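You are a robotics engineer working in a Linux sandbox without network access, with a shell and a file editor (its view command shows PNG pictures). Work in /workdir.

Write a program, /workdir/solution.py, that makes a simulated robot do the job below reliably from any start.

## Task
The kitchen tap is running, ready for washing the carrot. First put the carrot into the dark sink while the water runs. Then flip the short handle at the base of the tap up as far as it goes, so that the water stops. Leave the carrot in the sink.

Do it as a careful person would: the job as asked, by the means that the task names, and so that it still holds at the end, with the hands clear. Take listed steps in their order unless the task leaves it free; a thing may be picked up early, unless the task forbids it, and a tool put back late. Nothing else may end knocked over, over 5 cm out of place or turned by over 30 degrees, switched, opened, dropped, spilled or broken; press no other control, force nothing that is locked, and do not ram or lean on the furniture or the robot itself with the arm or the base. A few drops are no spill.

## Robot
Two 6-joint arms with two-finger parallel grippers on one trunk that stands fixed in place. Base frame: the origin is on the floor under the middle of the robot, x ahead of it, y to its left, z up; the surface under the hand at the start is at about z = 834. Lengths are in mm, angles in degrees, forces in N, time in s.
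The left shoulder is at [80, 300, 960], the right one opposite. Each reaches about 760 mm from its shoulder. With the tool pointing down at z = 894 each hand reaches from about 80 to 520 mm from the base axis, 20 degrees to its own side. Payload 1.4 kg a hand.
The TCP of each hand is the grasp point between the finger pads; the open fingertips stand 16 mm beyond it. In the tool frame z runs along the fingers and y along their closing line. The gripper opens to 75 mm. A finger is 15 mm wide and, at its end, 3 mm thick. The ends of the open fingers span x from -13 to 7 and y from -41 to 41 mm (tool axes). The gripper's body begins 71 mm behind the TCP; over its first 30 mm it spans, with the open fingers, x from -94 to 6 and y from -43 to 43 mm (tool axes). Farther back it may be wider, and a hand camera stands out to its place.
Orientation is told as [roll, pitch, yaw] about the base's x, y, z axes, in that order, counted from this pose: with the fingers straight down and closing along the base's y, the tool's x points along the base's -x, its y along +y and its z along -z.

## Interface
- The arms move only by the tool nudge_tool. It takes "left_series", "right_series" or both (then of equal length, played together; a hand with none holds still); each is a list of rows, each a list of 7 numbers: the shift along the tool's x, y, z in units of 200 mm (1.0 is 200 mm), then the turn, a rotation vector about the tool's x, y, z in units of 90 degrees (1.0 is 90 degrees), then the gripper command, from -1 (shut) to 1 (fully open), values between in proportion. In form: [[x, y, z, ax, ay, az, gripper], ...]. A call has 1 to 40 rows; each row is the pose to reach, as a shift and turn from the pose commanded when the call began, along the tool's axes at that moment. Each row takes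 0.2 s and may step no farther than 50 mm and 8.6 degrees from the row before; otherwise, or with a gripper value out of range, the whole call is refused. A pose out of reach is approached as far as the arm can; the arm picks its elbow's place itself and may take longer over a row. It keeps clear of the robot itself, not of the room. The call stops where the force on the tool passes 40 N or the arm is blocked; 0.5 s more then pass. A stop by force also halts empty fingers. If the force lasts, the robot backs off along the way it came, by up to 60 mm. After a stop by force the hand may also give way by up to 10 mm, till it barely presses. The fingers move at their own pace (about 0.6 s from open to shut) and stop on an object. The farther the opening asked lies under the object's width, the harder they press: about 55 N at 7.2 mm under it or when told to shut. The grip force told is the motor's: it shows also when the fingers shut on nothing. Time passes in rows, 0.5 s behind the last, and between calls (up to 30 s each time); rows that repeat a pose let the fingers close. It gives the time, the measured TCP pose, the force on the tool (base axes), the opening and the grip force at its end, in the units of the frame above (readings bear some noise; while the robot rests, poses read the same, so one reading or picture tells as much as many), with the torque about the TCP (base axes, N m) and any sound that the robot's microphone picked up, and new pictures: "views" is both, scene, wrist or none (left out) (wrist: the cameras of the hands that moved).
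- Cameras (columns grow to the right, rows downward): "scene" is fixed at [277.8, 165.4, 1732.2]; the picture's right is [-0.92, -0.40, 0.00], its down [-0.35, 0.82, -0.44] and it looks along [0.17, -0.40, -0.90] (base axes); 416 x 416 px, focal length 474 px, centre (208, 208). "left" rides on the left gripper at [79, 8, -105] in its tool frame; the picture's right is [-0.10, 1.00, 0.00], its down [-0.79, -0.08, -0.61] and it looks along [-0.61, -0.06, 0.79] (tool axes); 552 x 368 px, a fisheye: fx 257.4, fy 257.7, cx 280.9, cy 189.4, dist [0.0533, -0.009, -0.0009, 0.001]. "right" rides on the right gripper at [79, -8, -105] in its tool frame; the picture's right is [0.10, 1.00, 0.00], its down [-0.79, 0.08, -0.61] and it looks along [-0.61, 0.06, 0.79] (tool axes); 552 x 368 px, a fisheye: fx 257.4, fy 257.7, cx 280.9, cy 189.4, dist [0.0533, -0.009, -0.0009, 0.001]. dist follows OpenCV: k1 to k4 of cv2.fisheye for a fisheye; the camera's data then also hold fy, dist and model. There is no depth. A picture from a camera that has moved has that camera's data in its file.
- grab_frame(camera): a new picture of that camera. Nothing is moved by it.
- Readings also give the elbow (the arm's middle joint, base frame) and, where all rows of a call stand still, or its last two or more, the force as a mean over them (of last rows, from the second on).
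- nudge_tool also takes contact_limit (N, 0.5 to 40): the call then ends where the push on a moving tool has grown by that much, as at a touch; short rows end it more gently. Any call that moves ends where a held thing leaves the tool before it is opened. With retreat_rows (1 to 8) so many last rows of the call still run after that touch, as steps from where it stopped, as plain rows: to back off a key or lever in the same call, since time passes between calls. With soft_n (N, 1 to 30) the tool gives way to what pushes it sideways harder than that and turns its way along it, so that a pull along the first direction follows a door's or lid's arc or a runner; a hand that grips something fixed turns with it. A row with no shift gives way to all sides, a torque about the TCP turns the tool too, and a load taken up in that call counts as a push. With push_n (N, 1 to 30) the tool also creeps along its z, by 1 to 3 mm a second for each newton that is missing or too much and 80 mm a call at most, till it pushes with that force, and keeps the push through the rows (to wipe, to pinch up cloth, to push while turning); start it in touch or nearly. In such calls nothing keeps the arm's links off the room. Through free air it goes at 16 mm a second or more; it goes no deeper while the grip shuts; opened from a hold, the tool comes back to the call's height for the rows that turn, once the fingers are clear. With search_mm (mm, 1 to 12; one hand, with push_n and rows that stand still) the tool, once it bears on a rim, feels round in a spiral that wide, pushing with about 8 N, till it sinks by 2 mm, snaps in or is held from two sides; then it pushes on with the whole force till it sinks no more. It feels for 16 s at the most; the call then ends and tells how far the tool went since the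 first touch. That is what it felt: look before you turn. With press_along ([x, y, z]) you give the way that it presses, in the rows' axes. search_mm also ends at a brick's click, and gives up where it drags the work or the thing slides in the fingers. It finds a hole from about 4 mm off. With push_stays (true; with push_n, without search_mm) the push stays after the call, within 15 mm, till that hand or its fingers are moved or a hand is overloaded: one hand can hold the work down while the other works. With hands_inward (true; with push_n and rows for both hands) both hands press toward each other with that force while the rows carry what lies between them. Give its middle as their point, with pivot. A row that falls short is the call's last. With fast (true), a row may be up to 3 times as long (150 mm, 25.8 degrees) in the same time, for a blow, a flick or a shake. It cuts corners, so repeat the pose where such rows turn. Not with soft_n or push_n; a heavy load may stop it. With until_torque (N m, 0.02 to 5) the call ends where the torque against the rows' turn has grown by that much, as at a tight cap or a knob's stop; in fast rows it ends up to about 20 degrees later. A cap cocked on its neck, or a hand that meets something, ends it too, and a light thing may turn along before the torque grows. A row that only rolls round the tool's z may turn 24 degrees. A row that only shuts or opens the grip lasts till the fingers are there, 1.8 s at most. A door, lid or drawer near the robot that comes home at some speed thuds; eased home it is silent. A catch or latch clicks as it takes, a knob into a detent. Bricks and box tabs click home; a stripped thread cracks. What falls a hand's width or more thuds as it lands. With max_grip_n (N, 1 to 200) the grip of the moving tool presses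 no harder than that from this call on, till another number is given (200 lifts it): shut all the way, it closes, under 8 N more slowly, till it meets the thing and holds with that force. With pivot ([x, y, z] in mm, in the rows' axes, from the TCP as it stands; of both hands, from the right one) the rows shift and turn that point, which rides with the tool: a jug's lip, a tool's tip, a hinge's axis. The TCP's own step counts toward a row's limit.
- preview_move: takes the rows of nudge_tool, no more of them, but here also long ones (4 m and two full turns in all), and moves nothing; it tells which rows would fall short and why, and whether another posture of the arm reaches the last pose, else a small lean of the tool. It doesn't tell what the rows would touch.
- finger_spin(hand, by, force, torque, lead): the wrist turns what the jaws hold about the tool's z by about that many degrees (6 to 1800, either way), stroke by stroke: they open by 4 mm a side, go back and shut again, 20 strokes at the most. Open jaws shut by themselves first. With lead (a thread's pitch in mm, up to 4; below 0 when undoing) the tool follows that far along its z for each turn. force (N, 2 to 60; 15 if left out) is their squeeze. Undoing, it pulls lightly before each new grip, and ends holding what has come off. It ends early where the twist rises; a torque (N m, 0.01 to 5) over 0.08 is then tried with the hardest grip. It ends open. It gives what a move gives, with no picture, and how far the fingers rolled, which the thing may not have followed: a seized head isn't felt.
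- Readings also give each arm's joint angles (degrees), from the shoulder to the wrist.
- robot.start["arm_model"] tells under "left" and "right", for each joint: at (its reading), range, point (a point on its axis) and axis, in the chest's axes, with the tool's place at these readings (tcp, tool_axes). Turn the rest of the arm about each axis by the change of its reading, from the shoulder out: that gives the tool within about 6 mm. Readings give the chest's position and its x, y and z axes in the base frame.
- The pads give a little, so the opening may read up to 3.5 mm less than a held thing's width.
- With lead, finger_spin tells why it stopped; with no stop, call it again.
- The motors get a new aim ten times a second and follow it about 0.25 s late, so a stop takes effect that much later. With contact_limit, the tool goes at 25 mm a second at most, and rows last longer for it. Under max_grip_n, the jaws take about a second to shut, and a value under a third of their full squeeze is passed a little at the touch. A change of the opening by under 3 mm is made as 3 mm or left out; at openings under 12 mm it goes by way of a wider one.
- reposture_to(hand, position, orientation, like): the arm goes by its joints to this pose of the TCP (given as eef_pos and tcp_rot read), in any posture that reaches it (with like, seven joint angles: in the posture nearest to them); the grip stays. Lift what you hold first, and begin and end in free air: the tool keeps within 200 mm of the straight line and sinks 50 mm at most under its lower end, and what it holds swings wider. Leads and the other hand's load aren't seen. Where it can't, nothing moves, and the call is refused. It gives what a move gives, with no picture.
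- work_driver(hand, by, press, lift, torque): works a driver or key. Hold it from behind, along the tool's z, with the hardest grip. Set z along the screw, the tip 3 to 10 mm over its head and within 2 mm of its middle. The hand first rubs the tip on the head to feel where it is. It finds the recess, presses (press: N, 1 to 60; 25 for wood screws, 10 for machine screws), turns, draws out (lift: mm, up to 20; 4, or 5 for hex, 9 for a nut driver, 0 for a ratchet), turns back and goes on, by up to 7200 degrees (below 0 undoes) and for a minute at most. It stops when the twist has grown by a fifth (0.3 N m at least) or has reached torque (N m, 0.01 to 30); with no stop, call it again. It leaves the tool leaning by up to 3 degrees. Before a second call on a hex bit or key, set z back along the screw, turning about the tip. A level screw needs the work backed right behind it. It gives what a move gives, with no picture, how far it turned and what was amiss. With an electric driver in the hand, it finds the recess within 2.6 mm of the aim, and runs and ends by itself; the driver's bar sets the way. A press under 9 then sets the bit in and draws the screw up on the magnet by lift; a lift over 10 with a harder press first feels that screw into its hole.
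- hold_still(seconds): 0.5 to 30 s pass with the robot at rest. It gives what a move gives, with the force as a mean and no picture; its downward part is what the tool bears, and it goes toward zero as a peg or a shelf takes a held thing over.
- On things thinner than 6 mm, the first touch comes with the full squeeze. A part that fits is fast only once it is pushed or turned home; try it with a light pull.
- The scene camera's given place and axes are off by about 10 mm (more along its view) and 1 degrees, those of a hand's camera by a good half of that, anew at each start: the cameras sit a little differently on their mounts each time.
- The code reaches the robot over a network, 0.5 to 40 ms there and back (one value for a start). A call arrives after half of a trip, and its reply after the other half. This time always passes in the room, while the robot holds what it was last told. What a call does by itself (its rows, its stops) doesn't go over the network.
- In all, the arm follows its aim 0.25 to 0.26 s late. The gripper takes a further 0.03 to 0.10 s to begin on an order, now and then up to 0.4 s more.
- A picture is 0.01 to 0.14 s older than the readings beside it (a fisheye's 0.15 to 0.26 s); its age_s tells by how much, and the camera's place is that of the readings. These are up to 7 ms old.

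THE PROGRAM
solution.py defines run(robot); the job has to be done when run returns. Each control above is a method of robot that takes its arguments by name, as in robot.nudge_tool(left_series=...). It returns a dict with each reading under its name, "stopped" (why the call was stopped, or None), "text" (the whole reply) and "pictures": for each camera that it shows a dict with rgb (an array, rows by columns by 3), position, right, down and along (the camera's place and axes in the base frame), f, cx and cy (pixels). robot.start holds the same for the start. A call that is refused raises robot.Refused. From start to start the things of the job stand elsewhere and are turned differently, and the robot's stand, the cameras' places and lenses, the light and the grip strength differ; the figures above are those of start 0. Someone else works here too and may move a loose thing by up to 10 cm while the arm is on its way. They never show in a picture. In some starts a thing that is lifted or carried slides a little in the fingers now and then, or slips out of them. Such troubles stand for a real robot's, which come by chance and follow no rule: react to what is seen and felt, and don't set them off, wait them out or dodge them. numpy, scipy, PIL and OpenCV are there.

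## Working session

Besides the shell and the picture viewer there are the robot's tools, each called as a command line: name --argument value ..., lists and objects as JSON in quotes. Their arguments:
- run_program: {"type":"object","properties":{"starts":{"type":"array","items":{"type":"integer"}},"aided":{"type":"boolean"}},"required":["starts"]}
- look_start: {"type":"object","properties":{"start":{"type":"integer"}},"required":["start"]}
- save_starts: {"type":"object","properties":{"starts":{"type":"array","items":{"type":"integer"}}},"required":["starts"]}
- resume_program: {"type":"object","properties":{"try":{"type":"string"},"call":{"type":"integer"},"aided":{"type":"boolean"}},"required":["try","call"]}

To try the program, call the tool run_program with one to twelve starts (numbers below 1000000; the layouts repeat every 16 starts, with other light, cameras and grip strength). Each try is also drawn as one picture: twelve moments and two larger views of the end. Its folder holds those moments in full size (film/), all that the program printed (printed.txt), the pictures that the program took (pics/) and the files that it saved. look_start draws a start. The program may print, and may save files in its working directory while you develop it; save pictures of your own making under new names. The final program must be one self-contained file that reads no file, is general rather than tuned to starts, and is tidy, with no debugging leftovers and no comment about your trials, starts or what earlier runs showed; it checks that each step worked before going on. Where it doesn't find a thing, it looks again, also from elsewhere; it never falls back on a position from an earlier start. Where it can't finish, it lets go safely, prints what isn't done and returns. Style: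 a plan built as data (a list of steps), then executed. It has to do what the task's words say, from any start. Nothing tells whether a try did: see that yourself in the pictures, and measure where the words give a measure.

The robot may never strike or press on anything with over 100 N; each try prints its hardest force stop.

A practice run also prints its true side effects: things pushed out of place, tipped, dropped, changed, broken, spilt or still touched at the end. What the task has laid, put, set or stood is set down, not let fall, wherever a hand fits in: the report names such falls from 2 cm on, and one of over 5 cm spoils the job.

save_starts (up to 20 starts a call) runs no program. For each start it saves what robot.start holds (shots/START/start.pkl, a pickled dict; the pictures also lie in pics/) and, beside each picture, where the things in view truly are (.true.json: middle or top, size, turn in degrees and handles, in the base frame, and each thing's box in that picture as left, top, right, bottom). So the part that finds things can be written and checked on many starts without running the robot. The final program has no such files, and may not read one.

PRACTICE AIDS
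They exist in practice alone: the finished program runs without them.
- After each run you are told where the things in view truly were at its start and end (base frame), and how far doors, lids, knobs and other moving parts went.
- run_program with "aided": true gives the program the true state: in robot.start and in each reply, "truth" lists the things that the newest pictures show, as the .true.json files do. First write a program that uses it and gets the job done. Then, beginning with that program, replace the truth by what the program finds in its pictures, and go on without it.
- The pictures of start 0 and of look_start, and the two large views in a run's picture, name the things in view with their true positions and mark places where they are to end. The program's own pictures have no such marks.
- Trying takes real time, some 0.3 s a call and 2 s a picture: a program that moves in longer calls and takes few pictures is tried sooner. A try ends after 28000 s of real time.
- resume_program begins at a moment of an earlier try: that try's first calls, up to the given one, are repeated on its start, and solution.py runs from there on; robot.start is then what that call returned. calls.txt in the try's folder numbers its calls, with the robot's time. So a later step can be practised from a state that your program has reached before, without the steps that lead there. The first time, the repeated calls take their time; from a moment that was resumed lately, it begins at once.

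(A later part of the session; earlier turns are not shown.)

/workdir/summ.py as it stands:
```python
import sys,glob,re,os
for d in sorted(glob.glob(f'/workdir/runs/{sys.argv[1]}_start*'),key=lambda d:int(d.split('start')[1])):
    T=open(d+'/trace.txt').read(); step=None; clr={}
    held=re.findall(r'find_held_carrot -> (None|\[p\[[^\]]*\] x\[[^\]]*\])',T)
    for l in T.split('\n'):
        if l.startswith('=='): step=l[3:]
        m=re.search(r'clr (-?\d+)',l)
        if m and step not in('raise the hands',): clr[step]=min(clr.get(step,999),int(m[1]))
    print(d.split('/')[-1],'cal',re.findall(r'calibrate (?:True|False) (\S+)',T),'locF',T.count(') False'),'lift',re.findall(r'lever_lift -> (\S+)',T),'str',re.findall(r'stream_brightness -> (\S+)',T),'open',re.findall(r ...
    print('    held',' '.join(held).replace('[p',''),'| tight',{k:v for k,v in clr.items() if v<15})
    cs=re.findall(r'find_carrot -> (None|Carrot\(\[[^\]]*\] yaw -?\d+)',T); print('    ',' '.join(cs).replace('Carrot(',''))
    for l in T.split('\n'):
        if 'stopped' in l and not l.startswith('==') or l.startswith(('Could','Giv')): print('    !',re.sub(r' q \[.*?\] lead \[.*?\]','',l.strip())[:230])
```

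run_program --starts '[2,9,10,11,12,13,14,15]'

```text
start 2: the program ran to its end; ended at 121 s after 70 calls; force stops 0; side effects: none; picture: runs/010_start2/film.png
truly, at the start (base frame, mm): carrot middle [402.0, -237.0, 850.0], turned -36.0 degrees; sink top [574.0, 118.0, 661.0], turned -90.0 degrees; kitchen tap lever middle [722.0, 68.0, 883.0], turned to 35.0 degrees (shut 0.0, open 35.0); laundry soap bottle middle [515.0, 458.0, 916.0], turned -80.0 degrees; sink plug middle [650.0, -50.0, 676.0], turned -90.0 degrees; middle fridge door middle [359.0, -604.0, 834.0], turned to 0.0 degrees (shut 0.0, open 92.0); pothos plant middle [640.0, 588.0, 1116.0], turned -90.0 degrees; kitchen tap spout middle [698.0, 43.0, 1072.0], turned to 0.0 degrees (shut 0.0, open -45.0); left sink cabinet door middle [329.0, 331.0, 448.0], turned to 0.0 degrees (shut 0.0, open 90.0)
truly, at the end (base frame, mm): carrot middle [541.0, 61.0, 677.0], turned 102.0 degrees; sink top [574.0, 118.0, 661.0], turned -90.0 degrees; kitchen tap lever middle [728.0, 73.0, 903.0], turned to 0.0 degrees (shut 0.0, open 35.0); laundry soap bottle middle [515.0, 458.0, 916.0], turned -80.0 degrees; air freshener pot middle [535.0, 570.0, 990.0], turned -90.0 degrees; middle fridge door middle [359.0, -604.0, 834.0], turned to 0.0 degrees (shut 0.0, open 92.0)
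truly, parts that move: kitchen tap lever turns from 0 (shut) to 35 (open) degrees: 35 at the start, -0 to 35 on the way, 0 at the end; middle fridge door turns from 0 (shut) to 92 (open) degrees: 0 at the start, 0 to 0 on the way, 0 at the end; kitchen tap spout turns from 0 (shut) to -45 (open) degrees: 0 at the start, 0 to 0 on the way, 0 at the end; left sink cabinet door turns from 0 (shut) to 90 (open) degrees: 0 at the start, 0 to 0 on the way, 0 at the end
The carrot lies in the sink and the tap is shut.

start 9: the program ran to its end; ended at 170 s after 103 calls; force stops 0; side effects: none; picture: runs/010_start9/film.png
truly, at the start (base frame, mm): carrot middle [531.0, -257.0, 850.0], turned 159.0 degrees; sink top [574.0, 118.0, 661.0], turned -90.0 degrees; kitchen tap lever middle [722.0, 68.0, 883.0], turned to 35.0 degrees (shut 0.0, open 35.0); laundry soap bottle middle [515.0, 458.0, 916.0], turned -80.0 degrees; air freshener pot middle [535.0, 570.0, 990.0], turned -90.0 degrees; sink plug middle [650.0, -50.0, 676.0], turned -90.0 degrees; middle fridge door middle [359.0, -604.0, 834.0], turned to 0.0 degrees (shut 0.0, open 92.0); pothos plant middle [640.0, 588.0, 1116.0], turned -90.0 degrees; kitchen tap spout middle [698.0, 43.0, 1072.0], turned to 0.0 degrees (shut 0.0, open -45.0); left sink cabinet door middle [329.0, 331.0, 448.0], turned to 0.0 degrees (shut 0.0, open 90.0)
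truly, at the end (base frame, mm): carrot middle [534.0, -247.0, 850.0], turned 162.0 degrees; sink top [574.0, 118.0, 661.0], turned -90.0 degrees; kitchen tap lever middle [722.0, 68.0, 883.0], turned to 35.0 degrees (shut 0.0, open 35.0); sink plug middle [650.0, -50.0, 676.0], turned -90.0 degrees; laundry soap bottle middle [515.0, 458.0, 916.0], turned -80.0 degrees; kitchen tap spout middle [698.0, 43.0, 1072.0], turned to 0.0 degrees (shut 0.0, open -45.0); middle fridge door middle [359.0, -604.0, 834.0], turned to 0.0 degrees (shut 0.0, open 92.0); air freshener pot middle [535.0, 570.0, 990.0], turned -90.0 degrees
truly, parts that move: kitchen tap lever turns from 0 (shut) to 35 (open) degrees: 35 at the start, 35 to 35 on the way, 35 at the end; middle fridge door turns from 0 (shut) to 92 (open) degrees: 0 at the start, 0 to 0 on the way, 0 at the end; kitchen tap spout turns from 0 (shut) to -45 (open) degrees: 0 at the start, 0 to 0 on the way, 0 at the end; left sink cabinet door turns from 0 (shut) to 90 (open) degrees: 0 at the start, 0 to 0 on the way, 0 at the end; right sink cabinet door turns from 0 (shut) to 90 (open) degrees: 0 at the start, 0 to 0 on the way, 0 at the end
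Could not take the carrot: the fingers do not get down beside the carrot.
Could not take the carrot: the fingers do not get down beside the carrot.
Could not take the carrot: the fingers do not get down beside the carrot.
Could not take the carrot: the fingers do not get down beside the carrot.
Could not take the carrot: the fingers do not get down beside the carrot.
Giving up. Not done: take the carrot, carry it into the sink, set it down, see it in the sink, draw the right arm back, calibrate the left camera, find the lever, reach under the lever, lift the lever, see the water stopped, clear the left hand.

start 10: the program ran to its end; ended at 112 s after 68 calls; force stops 0; side effects: none; picture: runs/010_start10/film.png
truly, at the start (base frame, mm): carrot middle [461.0, -332.0, 850.0], turned 156.0 degrees; sink top [524.0, 18.0, 661.0], turned -90.0 degrees; kitchen tap lever middle [672.0, -32.0, 883.0], turned to 35.0 degrees (shut 0.0, open 35.0); laundry soap bottle middle [465.0, 358.0, 916.0], turned -80.0 degrees; air freshener pot middle [485.0, 470.0, 990.0], turned -90.0 degrees; sink plug middle [600.0, -150.0, 676.0], turned -90.0 degrees; pothos plant middle [590.0, 488.0, 1116.0], turned -90.0 degrees; kitchen tap spout middle [648.0, -57.0, 1072.0], turned to 0.0 degrees (shut 0.0, open -45.0); middle fridge door middle [309.0, -704.0, 834.0], turned to 0.0 degrees (shut 0.0, open 92.0); chiller drawer middle [493.0, -689.0, 750.0], slid to 0.0 (shut 0.0, open 271.0); left sink cabinet door middle [279.0, 231.0, 448.0], turned to 0.0 degrees (shut 0.0, open 90.0)
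truly, at the end (base frame, mm): carrot middle [478.0, -70.0, 677.0], turned 99.0 degrees; sink top [524.0, 18.0, 661.0], turned -90.0 degrees; kitchen tap lever middle [678.0, -27.0, 903.0], turned to 0.0 degrees (shut 0.0, open 35.0); laundry soap bottle middle [465.0, 358.0, 916.0], turned -80.0 degrees; air freshener pot middle [485.0, 470.0, 990.0], turned -90.0 degrees; pothos plant middle [590.0, 488.0, 1116.0], turned -90.0 degrees
truly, parts that move: kitchen tap lever turns from 0 (shut) to 35 (open) degrees: 35 at the start, -0 to 35 on the way, 0 at the end; kitchen tap spout turns from 0 (shut) to -45 (open) degrees: 0 at the start, 0 to 0 on the way, 0 at the end; middle fridge door turns from 0 (shut) to 92 (open) degrees: 0 at the start, 0 to 0 on the way, 0 at the end; chiller drawer slides from 0 (shut) to 271 (open) mm: 0 at the start, 0 to 0 on the way, 0 at the end; left sink cabinet door turns from 0 (shut) to 90 (open) degrees: 0 at the start, 0 to 0 on the way, 0 at the end; right sink cabinet door turns from 0 (shut) to 90 (open) degrees: 0 at the start, 0 to 0 on the way, 0 at the end
The carrot lies in the sink and the tap is shut.

start 11: the program ran to its end; ended at 115 s after 70 calls; force stops 0; side effects: none; picture: runs/010_start11/film.png
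truly, at the start (base frame, mm): carrot middle [447.0, -224.0, 850.0], turned 151.0 degrees; sink top [574.0, 118.0, 661.0], turned -90.0 degrees; kitchen tap lever middle [722.0, 68.0, 883.0], turned to 35.0 degrees (shut 0.0, open 35.0); laundry soap bottle middle [515.0, 458.0, 916.0], turned -80.0 degrees; air freshener pot middle [535.0, 570.0, 990.0], turned -90.0 degrees; sink plug middle [650.0, -50.0, 676.0], turned -90.0 degrees; middle fridge door middle [359.0, -604.0, 834.0], turned to 0.0 degrees (shut 0.0, open 92.0); pothos plant middle [640.0, 588.0, 1116.0], turned -90.0 degrees; kitchen tap spout middle [698.0, 43.0, 1072.0], turned to 0.0 degrees (shut 0.0, open -45.0); left sink cabinet door middle [329.0, 331.0, 448.0], turned to 0.0 degrees (shut 0.0, open 90.0)
truly, at the end (base frame, mm): carrot middle [541.0, 3.0, 677.0], turned 106.0 degrees; sink top [574.0, 118.0, 661.0], turned -90.0 degrees; kitchen tap lever middle [728.0, 73.0, 903.0], turned to 0.0 degrees (shut 0.0, open 35.0); laundry soap bottle middle [515.0, 458.0, 916.0], turned -80.0 degrees; air freshener pot middle [535.0, 570.0, 990.0], turned -90.0 degrees; middle fridge door middle [359.0, -604.0, 834.0], turned to 0.0 degrees (shut 0.0, open 92.0)
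truly, parts that move: kitchen tap lever turns from 0 (shut) to 35 (open) degrees: 35 at the start, -0 to 35 on the way, 0 at the end; middle fridge door turns from 0 (shut) to 92 (open) degrees: 0 at the start, 0 to 0 on the way, 0 at the end; kitchen tap spout turns from 0 (shut) to -45 (open) degrees: 0 at the start, 0 to 0 on the way, 0 at the end; left sink cabinet door turns from 0 (shut) to 90 (open) degrees: 0 at the start, 0 to 0 on the way, 0 at the end
The carrot lies in the sink and the tap is shut.

start 12: the program ran to its end; ended at 211 s after 125 calls; force stops 0; side effects: none; picture: runs/010_start12/film.png
truly, at the start (base frame, mm): carrot middle [509.0, -223.0, 850.0], turned -25.0 degrees; sink top [574.0, 118.0, 661.0], turned -90.0 degrees; kitchen tap lever middle [722.0, 68.0, 883.0], turned to 35.0 degrees (shut 0.0, open 35.0); laundry soap bottle middle [515.0, 458.0, 916.0], turned -80.0 degrees; air freshener pot middle [535.0, 570.0, 990.0], turned -90.0 degrees; sink plug middle [650.0, -50.0, 676.0], turned -90.0 degrees; middle fridge door middle [359.0, -604.0, 834.0], turned to 0.0 degrees (shut 0.0, open 92.0); pothos plant middle [640.0, 588.0, 1116.0], turned -90.0 degrees; kitchen tap spout middle [698.0, 43.0, 1072.0], turned to 0.0 degrees (shut 0.0, open -45.0); left sink cabinet door middle [329.0, 331.0, 448.0], turned to 0.0 degrees (shut 0.0, open 90.0)
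truly, at the end (base frame, mm): carrot middle [527.0, 51.0, 677.0], turned -84.0 degrees; sink top [574.0, 118.0, 661.0], turned -90.0 degrees; kitchen tap lever middle [728.0, 73.0, 903.0], turned to 0.0 degrees (shut 0.0, open 35.0); laundry soap bottle middle [515.0, 458.0, 916.0], turned -80.0 degrees; middle fridge door middle [359.0, -604.0, 834.0], turned to 0.0 degrees (shut 0.0, open 92.0); air freshener pot middle [535.0, 570.0, 990.0], turned -90.0 degrees
truly, parts that move: kitchen tap lever turns from 0 (shut) to 35 (open) degrees: 35 at the start, -0 to 35 on the way, 0 at the end; middle fridge door turns from 0 (shut) to 92 (open) degrees: 0 at the start, 0 to 0 on the way, 0 at the end; kitchen tap spout turns from 0 (shut) to -45 (open) degrees: 0 at the start, 0 to 0 on the way, 0 at the end; left sink cabinet door turns from 0 (shut) to 90 (open) degrees: 0 at the start, 0 to 0 on the way, 0 at the end
Could not take the carrot: the fingers do not get down beside the carrot.
Could not take the carrot: the fingers do not get down beside the carrot.
Could not take the carrot: the fingers do not get down beside the carrot.
The carrot lies in the sink and the tap is shut.

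start 13: the program ran to its end; ended at 119 s after 69 calls; force stops 0; side effects: none; picture: runs/010_start13/film.png
truly, at the start (base frame, mm): carrot middle [541.0, -247.0, 851.0], turned -86.0 degrees; sink top [524.0, 68.0, 661.0], turned -90.0 degrees; kitchen tap lever middle [672.0, 18.0, 883.0], turned to 35.0 degrees (shut 0.0, open 35.0); laundry soap bottle middle [465.0, 408.0, 916.0], turned -80.0 degrees; air freshener pot middle [485.0, 520.0, 990.0], turned -90.0 degrees; middle fridge door middle [309.0, -654.0, 834.0], turned to 0.0 degrees (shut 0.0, open 92.0); pothos plant middle [590.0, 538.0, 1116.0], turned -90.0 degrees; sink plug middle [600.0, -100.0, 676.0], turned -90.0 degrees; kitchen tap spout middle [648.0, -7.0, 1072.0], turned to 0.0 degrees (shut 0.0, open -45.0)
truly, at the end (base frame, mm): carrot middle [502.0, 46.0, 677.0], turned -63.0 degrees; sink top [524.0, 68.0, 661.0], turned -90.0 degrees; kitchen tap lever middle [678.0, 23.0, 903.0], turned to 0.0 degrees (shut 0.0, open 35.0); laundry soap bottle middle [465.0, 408.0, 916.0], turned -80.0 degrees; air freshener pot middle [485.0, 520.0, 990.0], turned -90.0 degrees; middle fridge door middle [309.0, -654.0, 834.0], turned to 0.0 degrees (shut 0.0, open 92.0)
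truly, parts that move: kitchen tap lever turns from 0 (shut) to 35 (open) degrees: 35 at the start, -0 to 35 on the way, 0 at the end; middle fridge door turns from 0 (shut) to 92 (open) degrees: 0 at the start, 0 to 0 on the way, 0 at the end; kitchen tap spout turns from 0 (shut) to -45 (open) degrees: 0 at the start, 0 to 0 on the way, 0 at the end
The carrot lies in the sink and the tap is shut.

start 14: the program ran to its end; ended at 113 s after 68 calls; force stops 0; side effects: none; picture: runs/010_start14/film.png
truly, at the start (base frame, mm): carrot middle [455.0, -241.0, 850.0], turned 43.0 degrees; sink top [524.0, 68.0, 661.0], turned -90.0 degrees; kitchen tap lever middle [672.0, 18.0, 883.0], turned to 35.0 degrees (shut 0.0, open 35.0); laundry soap bottle middle [465.0, 408.0, 916.0], turned -80.0 degrees; air freshener pot middle [485.0, 520.0, 990.0], turned -90.0 degrees; pothos plant middle [590.0, 538.0, 1116.0], turned -90.0 degrees; middle fridge door middle [309.0, -654.0, 834.0], turned to 0.0 degrees (shut 0.0, open 92.0); sink plug middle [600.0, -100.0, 676.0], turned -90.0 degrees; kitchen tap spout middle [648.0, -7.0, 1072.0], turned to 0.0 degrees (shut 0.0, open -45.0)
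truly, at the end (base frame, mm): carrot middle [505.0, 48.0, 677.0], turned -62.0 degrees; sink top [524.0, 68.0, 661.0], turned -90.0 degrees; kitchen tap lever middle [678.0, 23.0, 903.0], turned to 0.0 degrees (shut 0.0, open 35.0); laundry soap bottle middle [465.0, 408.0, 916.0], turned -80.0 degrees; air freshener pot middle [485.0, 520.0, 990.0], turned -90.0 degrees; middle fridge door middle [309.0, -654.0, 834.0], turned to 0.0 degrees (shut 0.0, open 92.0)
truly, parts that move: kitchen tap lever turns from 0 (shut) to 35 (open) degrees: 35 at the start, -0 to 35 on the way, 0 at the end; middle fridge door turns from 0 (shut) to 92 (open) degrees: 0 at the start, 0 to 0 on the way, 0 at the end; kitchen tap spout turns from 0 (shut) to -45 (open) degrees: 0 at the start, 0 to 0 on the way, -0 at the end; right sink cabinet door turns from 0 (shut) to 90 (open) degrees: 0 at the start, 0 to 0 on the way, 0 at the end
The carrot lies in the sink and the tap is shut.

start 15: the program ran to its end; ended at 118 s after 72 calls; force stops 0; side effects: none; picture: runs/010_start15/film.png
truly, at the start (base frame, mm): carrot middle [410.0, -219.0, 850.0], turned -20.0 degrees; sink top [574.0, 118.0, 661.0], turned -90.0 degrees; kitchen tap lever middle [722.0, 68.0, 883.0], turned to 35.0 degrees (shut 0.0, open 35.0); laundry soap bottle middle [515.0, 458.0, 916.0], turned -80.0 degrees; air freshener pot middle [535.0, 570.0, 990.0], turned -90.0 degrees; sink plug middle [650.0, -50.0, 676.0], turned -90.0 degrees; middle fridge door middle [359.0, -604.0, 834.0], turned to 0.0 degrees (shut 0.0, open 92.0); pothos plant middle [640.0, 588.0, 1116.0], turned -90.0 degrees; kitchen tap spout middle [698.0, 43.0, 1072.0], turned to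 0.0 degrees (shut 0.0, open -45.0); left sink cabinet door middle [329.0, 331.0, 448.0], turned to 0.0 degrees (shut 0.0, open 90.0)
truly, at the end (base frame, mm): carrot middle [528.0, 57.0, 677.0], turned -84.0 degrees; sink top [574.0, 118.0, 661.0], turned -90.0 degrees; kitchen tap lever middle [728.0, 73.0, 903.0], turned to 0.0 degrees (shut 0.0, open 35.0); laundry soap bottle middle [515.0, 458.0, 916.0], turned -80.0 degrees; air freshener pot middle [535.0, 570.0, 990.0], turned -90.0 degrees; middle fridge door middle [359.0, -604.0, 834.0], turned to 0.0 degrees (shut 0.0, open 92.0)
truly, parts that move: kitchen tap lever turns from 0 (shut) to 35 (open) degrees: 35 at the start, -0 to 35 on the way, 0 at the end; middle fridge door turns from 0 (shut) to 92 (open) degrees: 0 at the start, 0 to 0 on the way, 0 at the end; kitchen tap spout turns from 0 (shut) to -45 (open) degrees: 0 at the start, 0 to 0 on the way, 0 at the end; left sink cabinet door turns from 0 (shut) to 90 (open) degrees: 0 at the start, 0 to 0 on the way, 0 at the end
The carrot lies in the sink and the tap is shut.
```

```bash
cd /workdir; sed -n '/== find the carrot/,$p' runs/010_start9/trace.txt | cut -c1-190 | head -34; python summ.py 010 | cut -c1-260 | grep -v '^    !' | head -40
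```

```text
== find the carrot
      r t16 n7 at [-189.8 -280.7 1000.2] q [21.0 15.0 82.0 69.0 5.0 20.0] lead [-0.2 -0.6 -0.4 0.2 0.2 -0.2] F [-2.0 1.0 -3.0] w 75.0 clr 98  
    localise #1 True 166 184 chi 1.9 [8.5 -1.4 4.0] off [-0.1 -0.1 -0.1 -2.5 0.1 -3.0]
    find_carrot -> Carrot([-73.6 -363.3 848.3] yaw 158 m0.06 s0.94)
== line up with the carrot
    choose_grasp -> [p[-77.6 -361.6 851.9] x[-9.8 1.3 -1.3] z[1.2 -0.6 -9.9]] 58.00
      r t21 n1 at [-180.8 -282.2 1005.9] q [21.0 15.0 82.0 66.0 5.0 17.0] lead [-0.1 -0.5 -0.3 0.2 0.2 -0.1] F [2.0 2.0 0.0] w 58.0 clr 94  
      r t23 n7 at [-83.0 -349.8 924.2] q [8.0 44.0 56.0 72.0 5.0 15.0] lead [-1.3 2.3 -0.4 0.0 -0.2 0.1] F [-3.0 2.0 1.0] w 58.0 clr 32  
    localise #2 True 97 123 chi 0.6 [0.6 0.5 0.4] off [0.1 -0.3 -0.2 -2.5 0.1 -2.9]
    find_carrot -> Carrot([-70.3 -363.9 848.3] yaw 158 m0.07 s0.94)
    choose_grasp -> [p[-74.9 -362.0 851.9] x[-9.8 1.3 -1.2] z[1.2 -0.6 -9.9]] 58.00
      r t29 n5 at [-83.2 -345.9 914.4] q [9.0 45.0 55.0 72.0 4.0 15.0] lead [-1.8 0.0 0.2 0.0 -0.2 0.0] F [7.0 5.0 2.0] w 58.0 clr 35  
    localise #3 True 90 112 chi 0.4 [0.0 0.3 0.0] off [0.1 -0.3 -0.2 -2.5 0.1 -2.8]
    find_carrot -> Carrot([-68.6 -364.7 848.3] yaw 158 m0.05 s1.00)
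    choose_grasp -> [p[-73.3 -362.8 852.1] x[-9.8 1.3 -1.3] z[1.2 -0.7 -9.9]] 58.00
      r t34 n2 at [-83.0 -347.2 914.7] q [9.0 46.0 55.0 73.0 5.0 15.0] lead [-1.7 0.7 -0.1 -0.3 0.3 -0.1] F [-8.0 2.0 -2.0] w 58.0 clr 35  
== take the carrot
      r t36 n4 at [-75.5 -346.7 879.6] q [9.0 47.0 61.0 64.0 5.0 14.0] lead [-1.7 1.5 1.0 -0.6 -0.2 -0.2] F [-1.0 3.0 3.0] w 58.0 clr 35 {'contact_limit': 25} 
      r t38 n3 at [-74.5 -348.7 859.4] q [9.0 48.0 64.0 61.0 4.0 14.0] lead [-3.4 2.8 0.4 -0.4 0.2 -0.2] F [-9.0 6.0 4.0] w 58.0 clr 34 {'contact_limit': 25} 
      r t39 n2 at [-72.0 -351.6 856.9] q [8.0 48.0 64.0 61.0 5.0 14.0] lead [-4.8 3.5 0.3 0.1 0.1 -0.1] F [-13.0 8.0 3.0] w 58.0 clr 32 {'contact_limit': 25} 
      r t40 n1 at [-72.6 -352.8 855.8] q [8.0 49.0 63.0 61.0 5.0 14.0] lead [-6.1 3.9 0.4 0.2 -0.1 -0.0] F [-16.0 9.0 4.0] w 58.0 clr 31 {'contact_limit': 25} 
      r t41 n1 at [-72.9 -353.3 855.5] q [8.0 49.0 63.0 61.0 5.0 14.0] lead [-7.3 4.3 0.6 0.2 -0.1 -0.0] F [-13.0 12.0 6.0] w 58.0 clr 30 {'contact_limit': 25} 
Could not take the carrot: the fingers do not get down beside the carrot.
      r t44 n9 at [-73.4 -347.3 858.3] q [9.0 48.0 63.0 61.0 5.0 14.0] lead [-0.7 0.2 0.3 -0.4 0.2 -0.1] F [-4.0 1.0 0.0] w 58.0 clr 34  
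      r t44 n1 at [-73.3 -347.6 857.4] q [9.0 48.0 63.0 61.0 5.0 14.0] lead [-0.7 0.3 -0.2 0.1 0.0 -0.0] F [2.0 2.0 1.0] w 50.1 clr 34  
      r t46 n8 at [-82.5 -343.4 913.6] q [10.0 45.0 56.0 72.0 5.0 15.0] lead [0.0 -0.8 -0.9 0.6 -0.0 0.2] F [-1.0 -0.0 -3.0] w 50.1 clr 38  
      r t47 n1 at [-82.5 -343.5 913.6] q [10.0 45.0 56.0 72.0 5.0 15.0] lead [0.1 -0.6 -1.1 0.7 -0.1 0.2] F [1.0 -0.0 -3.0] w 50.1 clr 38  
== find the carrot
      r t50 n7 at [-190.1 -279.3 999.9] q [22.0 16.0 82.0 69.0 6.0 22.0] lead [0.2 -0.5 0.4 0.1 -0.3 -0.0] F [7.0 3.0 3.0] w 50.1 clr 97  
    localise #4 True 172 192 chi 1.5 [0.3 -0.9 -0.2] off [0.3 -0.3 -0.1 -2.4 0.2 -2.6]
    find_carrot -> Carrot([-71.8 -356.5 848.3] yaw 159 m0.08 s0.81)
== line up with the carrot
    choose_grasp -> [p[-74.6 -355.4 851.8] x[-9.7 2.1 -1.3] z[1.2 -0.7 -9.9]] 58.00
      r t54 n1 at [-190.5 -279.0 999.7] q [22.0 16.0 82.0 69.0 6.0 22.0] lead [0.0 -0.5 0.4 0.0 -0.2 -0.0] F [2.0 0.0 2.0] w 58.0 clr 96  
010_start2 cal ['0.91', '0.85'] locF 0 lift ['1.00', '36.50'] str ['1.06', '0.00'] open ['58', '58']
    held [9.2 1.0 5.9] x[9.5 -0.7 3.0] [7.8 1.7 6.7] x[9.9 -0.8 1.5] | tight {'lift the lever': 13}
     [-150.9 -367.9 848.3] yaw -37 [-146.6 -369.7 848.3] yaw -36 [-35.4 -21.6 675.3] yaw 102
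010_start9 cal ['0.89'] locF 0 lift [] str [] open ['58', '58', '58', '58', '58', '58', '58', '58', '58', '58', '58', '58', '58']
    held  | tight {}
     [-73.6 -363.3 848.3] yaw 158 [-70.3 -363.9 848.3] yaw 158 [-68.6 -364.7 848.3] yaw 158 [-71.8 -356.5 848.3] yaw 159 [-68.9 -359.9 848.3] yaw 160 [-68.6 -359.3 848.3] yaw 161 [-70.7 -354.5 848.3] yaw 160 [-67.7 -357.3 848.3] yaw 160 [-67.2 -357.4 848.3] ya
010_start10 cal ['0.95', '0.96'] locF 0 lift ['0.50', '35.00'] str ['1.11', '0.02'] open ['58', '58']
    held [2.5 -0.3 2.0] x[10.0 0.3 -0.8] [2.6 -0.3 1.3] x[10.0 0.2 -1.0] | tight {'lift the lever': 14}
     [-90.3 -337.0 848.3] yaw 156 [-87.7 -338.3 848.3] yaw 155 [-50.7 -54.5 675.3] yaw 98
010_start11 cal ['0.93', '0.86'] locF 0 lift ['0.50', '34.00'] str ['1.07', '-0.00'] open ['58', '58']
    held [2.9 0.3 2.0] x[10.0 -0.1 -0.7] [2.8 0.6 3.7] x[9.9 -0.2 -1.7] | tight {}
     [-151.2 -327.7 848.3] yaw 150 [-150.5 -327.3 848.3] yaw 150 [-40.8 -81.5 675.3] yaw 104
010_start12 cal ['0.95', '0.94'] locF 0 lift ['1.00', '36.00'] str ['1.22', '0.00'] open ['58', '58', '58', '58', '58', '58', '58', '58', '58']
    held [4.6 -0.0 5.1] x[-9.9 -0.9 -0.5] [4.8 0.6 5.2] x[-10.0 -0.6 0.1] | tight {}
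     [-47.8 -347.3 848.3] yaw -25 [-37.2 -353.4 848.3] yaw -25 [-45.1 -346.2 848.3] yaw -25 [-36.2 -353.8 848.3] yaw -25 [-44.9 -348.5 848.3] yaw -25 [-38.0 -353.4 848.3] yaw -26 [-47.0 -345.1 848.3] yaw -25 [-42.0 -350.6 848.3] yaw -26 [-35.0 -354.3 848.3] ya
010_start13 cal ['0.94', '0.88'] locF 0 lift ['0.50', '35.00'] str ['1.10', '0.01'] open ['58', '58']
    held [-3.9 0.0 7.1] x[-10.0 0.5 -0.0] [2.0 -0.2 7.1] x[-10.0 0.5 -0.1] | tight {}
     [17.6 -331.0 848.3] yaw -86 [21.1 -342.3 848.3] yaw -88 [-8.1 -39.2 675.3] yaw -64
010_start14 cal ['0.94', '0.96'] locF 0 lift ['0.50', '36.50'] str ['1.20', '0.00'] open ['58', '58']
    held [0.9 0.3 3.0] x[-10.0 -0.1 -0.3] [6.6 -0.0 3.7] x[-10.0 -0.1 -0.2] | tight {'lift the lever': 14}
     [-48.1 -290.0 848.3] yaw 42 [-47.2 -289.6 848.3] yaw 42 [-9.4 -31.2 675.3] yaw -63
010_start15 cal ['0.85', '0.93'] locF 0 lift ['1.00', '36.50'] str ['1.19', '0.00'] open ['58', '58']
    held [0.4 0.1 2.4] x[-10.0 -0.4 -0.6] [0.8 0.7 2.1] x[-10.0 -0.3 -0.5] | tight {'lift the lever': 14}
     [-135.1 -345.8 848.3] yaw -21 [-135.4 -346.6 848.3] yaw -20 [-39.2 -82.9 675.3] yaw -85
```

```bash
cd /workdir && ls && ls runs runs/010_start9 && wc -l src/*
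```

```text
an1.py
an2.py
an3.py
an4.py
an5.py
an6.py
base.py
build.py
dev
fit.py
lib.py
mont.py
pics
runs
shots
show.py
solution.py
src
start0
summ.py
t1.py
t2.py
t3.py
tab.py
tab2.py
tmp
vis.py
runs:
002_start6
005_start6
006_start0
006_start13
006_start9
007_start0
008_start1
008_start3
008_start6
008_start7
009_start2
009_start4
009_start5
009_start8
010_start10
010_start11
010_start12
010_start13
010_start14
010_start15
010_start2
010_start9

runs/010_start9:
calls.txt
film
film.png
log.pkl
moves.pkl
pics
printed.txt
solution.py
trace.txt
   47 src/00_head.py
   74 src/10_geom.py
  213 src/20_camera.py
  174 src/30_find.py
   58 src/40_arm.py
   93 src/50_room.py
  218 src/60_control.py
  115 src/70_poses.py
  292 src/80_steps.py
 1284 total
```

```bash
cd /workdir && cat src/00_head* src/10_geom* src/40_arm* src/50_room*
```

```text
"""Put the carrot into the sink, then shut the tap by lifting its lever.

Lengths are in mm, angles in degrees. Poses are 4 x 4 matrices. The kitchen
frame has its origin on the floor under the middle of the basin, x toward the
back wall and z up; where it lies for the robot is found in the pictures.
"""
from collections import Counter, namedtuple
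from functools import partial

import cv2
import numpy as np
from scipy.ndimage import map_coordinates
from scipy.spatial.transform import Rotation

X, Y, Z = np.eye(3)

# The shape of the sink unit, in the kitchen frame.
COUNTER_Z = 834.0
COUNTER_FRONT, COUNTER_END = -274.0, -419.0
BACK_WALL, FRIDGE_SIDE, FRIDGE_FRONT = 272.0, -442.0, -250.0
SINK_FRAME = (-165.0, 233.0, -248.0, 248.0)
BASIN_HALF = np.array([138.0, 217.0])
BASIN_FLOOR = 661.0
DRAIN, DRAIN_RADIUS = np.array([0.0, 0.0]), 50.0
PLUG = np.array([76.0, -168.0, 676.0])
TAP_FOOT = np.array([191.5, -6.8, 0.0])
TAP_OUT = np.array([-0.696, -0.718, 0.0])      # the way that spout and lever point
LEVER_AXIS = np.cross(Z, TAP_OUT)
LEVER_PIVOT = TAP_FOOT + 27 * TAP_OUT + 881 * Z
LEVER_LENGTH, LEVER_RADIUS = 94.5, 9.5
LEVER_REST, LEVER_TRAVEL = 3.3, 35.0           # its slope when lowest, and how far it lifts
STREAM = TAP_FOOT + 202 * TAP_OUT
NOZZLE_Z = 955.0

# The carrot's radius along its axis, from its centre of mass toward the thick end.
CARROT_ALONG = np.array([-102.0, -82.0, -57.0, -27.0, 3.0, 41.0])
CARROT_RADIUS = np.array([2.0, 6.0, 9.0, 12.0, 14.5, 16.0])
CARROT_HEIGHT, CARROT_SLOPE = 14.3, 4.0        # of its axis, when it lies on a flat surface

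FULL_OPENING = 75.0
FINGERTIP = 16.0


class Trouble(Exception):
    """A step could not be done."""


# ---------------------------------------------------------------- geometry

def unit(v):
    return v / (np.linalg.norm(v, axis=-1, keepdims=True) + 1e-12)


def turn(rotation_vector):
    return Rotation.from_rotvec(rotation_vector, degrees=True).as_matrix()


def turn_vector(matrix):
    return Rotation.from_matrix(matrix).as_rotvec(degrees=True)


def pose(rotation, position):
    rotation, position = np.asarray(rotation), np.asarray(position)
    batch = np.broadcast_shapes(rotation.shape[:-2], position.shape[:-1])
    matrix = np.zeros(batch + (4, 4))
    matrix[..., :3, :3], matrix[..., :3, 3], matrix[..., 3, 3] = rotation, position, 1
    return matrix


def inverse(matrix):
    return np.linalg.inv(matrix)


def carry(matrix, points):
    """Points (n x 3) as a pose, or each of a batch of poses, places them."""
    return points @ np.swapaxes(matrix[..., :3, :3], -1, -2) + matrix[..., None, :3, 3]


def shifted(matrix, shift):
    return pose(matrix[..., :3, :3], matrix[..., :3, 3] + shift)


def jolt(change, centre):
    """The motion that shifts by change[:3] and turns by change[3:] about a centre."""
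    rotation = turn(change[..., 3:6])
    return pose(rotation, centre - rotation @ centre + change[..., :3])


def heading(angle):
    angle = np.radians(angle)
    return np.stack([np.cos(angle), np.sin(angle), np.zeros_like(angle)], -1)


POINTING_DOWN = np.diag([-1.0, 1.0, -1.0])


def aimed(azimuth, tilt, roll=0.0):
    """Tool axes: tilted from straight down toward an azimuth, then rolled."""
    angles = np.stack(np.broadcast_arrays(azimuth, -np.asarray(tilt), roll), -1)
    return Rotation.from_euler('ZYZ', angles, degrees=True).as_matrix() @ POINTING_DOWN


def minimise(cost, guesses, spread, rounds=7, keep=30, children=16):
    """Evolves a batch of guesses; gives the best one and its cost. cost takes a batch."""
    random, spread = np.random.default_rng(0), np.asarray(spread, float)
    for scale in np.geomspace(0.5, 0.03, rounds):
        best = guesses[np.argsort(cost(guesses))[:keep]]
        count = len(best) * children // 2
        like_the_best = random.normal(size=(count, len(best))) @ (best - best.mean(0))
        steps = np.concatenate([0.7 * like_the_best / np.sqrt(len(best)),
                                scale * spread * random.normal(size=(count, len(spread)))])
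        guesses = np.concatenate([best, np.tile(best, (children, 1)) + steps])
    costs = cost(guesses)
    return guesses[np.argmin(costs)], costs.min()


def scattered(count, centre, reach):
    """Guesses spread evenly over centre +- reach."""
    return centre + np.random.default_rng(1).uniform(-1, 1, (count, len(reach))) * reach


# ---------------------------------------------------------------- the arm

UPPER_ARM, FOREARM, FOREARM_CRANK, WRIST = 264.0, 245.0, 60.0, 73.9
SHOULDER_OUT = 20.0
WRIST_TO_TCP = np.array([44.0, 0.0, 166.3])
# Joints: swing, shoulder, elbow, wrist pitch, wrist side, roll.
JOINT_LOW = np.array([-140.0, -80.0, 28.0, -84.0, -80.0, -113.0])
JOINT_HIGH = np.array([140.0, 110.0, 160.0, 84.0, 80.0, 113.0])

Posture = namedtuple('Posture', 'tool base shoulder elbow crank pitch_joint wrist forward axes')


def posture(base, joints):
    """Where the parts of an arm are at these joint angles (one set or a batch)."""
    swing, shoulder, elbow, pitch, side, roll = np.moveaxis(joints, -1, 0)
    out = heading(swing)

    def raised(angle):
        angle = np.radians(angle)[..., None]
        return out * np.sin(angle) + Z * np.cos(angle)

    shoulder_at = base + SHOULDER_OUT * out
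    elbow_at = shoulder_at + UPPER_ARM * raised(shoulder)
    crank_at = elbow_at + FOREARM_CRANK * raised(shoulder + elbow - 90)
    pitch_at = crank_at + FOREARM * raised(shoulder + elbow)
    down, forward = raised(shoulder + elbow + pitch), raised(shoulder + elbow + pitch - 90)
    wrist_at, across = pitch_at + WRIST * down, np.cross(Z, out)
    side, roll = np.radians(side)[..., None], np.radians(roll)[..., None]
    z = down * np.cos(side) - across * np.sin(side)
    y = across * np.cos(side) + down * np.sin(side)
    axes = np.stack([y * np.sin(roll) - forward * np.cos(roll),
                     y * np.cos(roll) + forward * np.sin(roll), z], -1)
    joint_axes = np.stack([Z + 0 * z, across, across, across, -forward, z], -2)
    return Posture(pose(axes, wrist_at + axes @ WRIST_TO_TCP),
                   base, shoulder_at, elbow_at, crank_at, pitch_at, wrist_at, forward, joint_axes)


def joints_for(base, tool):
    """The joint angles for a tool pose; out of reach, the elbow comes out too straight."""
    axes = tool[..., :3, :3]
    wrist = tool[..., :3, 3] - axes @ WRIST_TO_TCP - base
    swing = np.degrees(np.arctan2(wrist[..., 1], wrist[..., 0]))
    out = heading(swing)
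    radial, across = (np.einsum('...i,...ij->...j', v, axes) for v in (out, np.cross(Z, out)))
    lean = np.arctan2(-radial[..., 2], -axes[..., 2, 2]) + np.pi
    side = -np.arcsin(np.clip(across[..., 2], -1, 1))
    roll = np.arctan2(across[..., 0], across[..., 1])
    ahead = np.hypot(wrist[..., 0], wrist[..., 1]) - SHOULDER_OUT - WRIST * np.sin(lean)
    up = wrist[..., 2] - WRIST * np.cos(lean)
    forearm, crank = np.hypot(FOREARM, FOREARM_CRANK), np.arctan2(FOREARM_CRANK, FOREARM)
    bend = np.arccos(np.clip(
        (ahead ** 2 + up ** 2 - UPPER_ARM ** 2 - forearm ** 2) / (2 * UPPER_ARM * forearm), -1, 1))
    shoulder = np.arctan2(ahead, up) - np.arctan2(
        forearm * np.sin(bend), UPPER_ARM + forearm * np.cos(bend))
    angles = np.stack([shoulder, bend + crank, lean - shoulder - bend - crank, side, roll], -1)
    return np.concatenate([swing[..., None], np.degrees(angles)], -1)


# ---------------------------------------------------------------- free space

FAR = 5000.0
BOXES = np.array([
    [[FRIDGE_FRONT, -FAR, 0], [FAR, FRIDGE_SIDE, FAR]],
    [[FRIDGE_FRONT - 45, -600, 0], [FAR, -505, FAR]],       # the fridge's handle
    [[BACK_WALL, -FAR, 0], [FAR, FAR, FAR]],
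    [[-100, 298, 0], [FAR, FAR, 1020]],                     # soap bottle and ledge
    [[-45, 355, 0], [FAR, FAR, FAR]]])                      # plant
SPOUT = [TAP_FOOT + out * TAP_OUT + z * Z
         for out, z in ((0, 930), (0, 1075), (50, 1145), (150, 1145), (202, 1075), (202, NOZZLE_Z))]
FIXED_RODS = [(start, end, 16.0) for start, end in zip(SPOUT, SPOUT[1:])] + [
    (TAP_FOOT + COUNTER_Z * Z, SPOUT[0], 23.0),
    (SPOUT[-1], STREAM + BASIN_FLOOR * Z, 12.0),
    (PLUG, PLUG - Z, 40.0)]
LEVER_RODS = [(LEVER_PIVOT, LEVER_PIVOT + LEVER_LENGTH * lever_direction(lift), 12.0)
              for lift in (0, LEVER_TRAVEL)]


def corner_distance(outside):
    """Distance from a convex corner, given the distances outside each of its faces."""
    beyond = np.maximum(outside, 0)
    return np.sqrt(np.sum(beyond * beyond, 0)) + np.minimum(np.max(outside, 0), 0)


def counter_distance(x, y, z):
    rounding = 30.0
    from_wall = rounding - corner_distance([np.abs(x) - BASIN_HALF[0] + rounding,
                                            np.abs(y) - BASIN_HALF[1] + rounding])
    solid = corner_distance([z - COUNTER_Z, np.maximum(from_wall, COUNTER_FRONT - x)])
    return np.minimum(solid, np.where(from_wall > 0, z - BASIN_FLOOR, FAR))


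def obstacle_distance(points, rods):
    x, y, z = np.moveaxis(points, -1, 0)
    distances = [corner_distance([np.maximum(low[k] - v, v - high[k]) for k, v in enumerate((x, y, z))])
                 for low, high in BOXES]
    for start, end, radius in rods:
        span, offset = end - start, points - start
        offset -= np.clip(offset @ span / (span @ span), 0, 1)[..., None] * span
        distances.append(np.sqrt(np.einsum('...i,...i', offset, offset)) - radius)
    return np.min(distances, 0)


def finger_balls(opening):
    """Balls (x, y, z, radius) along the fingers' outer edges, in the tool frame."""
    levels = ((14, -6, 1), (0, -27, 3), (-20, -52, 9), (-40, -75, 17), (-55, -92, 22))
    return np.array([[x, side * (opening / 2 + thickness), z, 2.0] for z, back, thickness in levels
                     for x in (5, back) for side in (-1, 1)])


def carrot_balls(frame):
    return np.column_stack([carry(frame, CARROT_ALONG[:, None] * X), CARROT_RADIUS])


HAND_BALLS = np.array(
    [[x, y, -80, 12] for x in (-82, -44, -6) for y in (-34, 34)]
    + [[-44, 0, -105, 32], [-44, 0, -135, 32], [10, 0, -122, 18], [50, 0, -122, 18], [88, 0, -118, 32]],
    float)
ARM_RADII = np.array([36, 36, 36, 38, 42, 36, 33, 33, 33, 35, 40, 45], float)


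def arm_points(parts):
    forearm = parts.crank - parts.pitch_joint
    return np.stack([parts.wrist + ahead * parts.forward for ahead in (0, 35, 70)]
                    + [(parts.wrist + parts.pitch_joint) / 2 + 25 * parts.forward]
                    + [parts.pitch_joint + share * forearm for share in np.linspace(0, 1, 7)]
                    + [parts.elbow], -2)


def clearance(parts, opening, load=None, touching=False):
    """The least gap between the kitchen and an arm with what it holds.

    With touching, fingers and load may rest on counter or basin floor, and meet the lever.
    """
    tips = finger_balls(opening) if load is None else np.vstack([finger_balls(opening), carrot_balls(load)])
    balls = np.vstack([tips, HAND_BALLS])
    points = np.concatenate([carry(parts.tool, balls[:, :3]), arm_points(parts)], -2)
    x, y, z = np.moveaxis(points, -1, 0)
    sinking = 40.0 * touching * (np.arange(points.shape[-2]) < len(tips))
    distance = np.minimum(counter_distance(x, y, z + sinking),
                          obstacle_distance(points, FIXED_RODS if touching else FIXED_RODS + LEVER_RODS))
    return np.min(distance - np.concatenate([balls[:, 3], ARM_RADII]), -1)


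def overreach(joints, reserve=0.0):
    """By how many degrees the joints pass their ranges, less a reserve."""
    return np.sum(np.maximum(0, reserve + np.maximum(JOINT_LOW - joints, joints - JOINT_HIGH)), -1)


def lowest(tools, balls):
    """The height of the lowest of these balls, for each tool pose."""
    return np.min(carry(tools, balls[:, :3])[..., 2] - balls[:, 3], -1)
```

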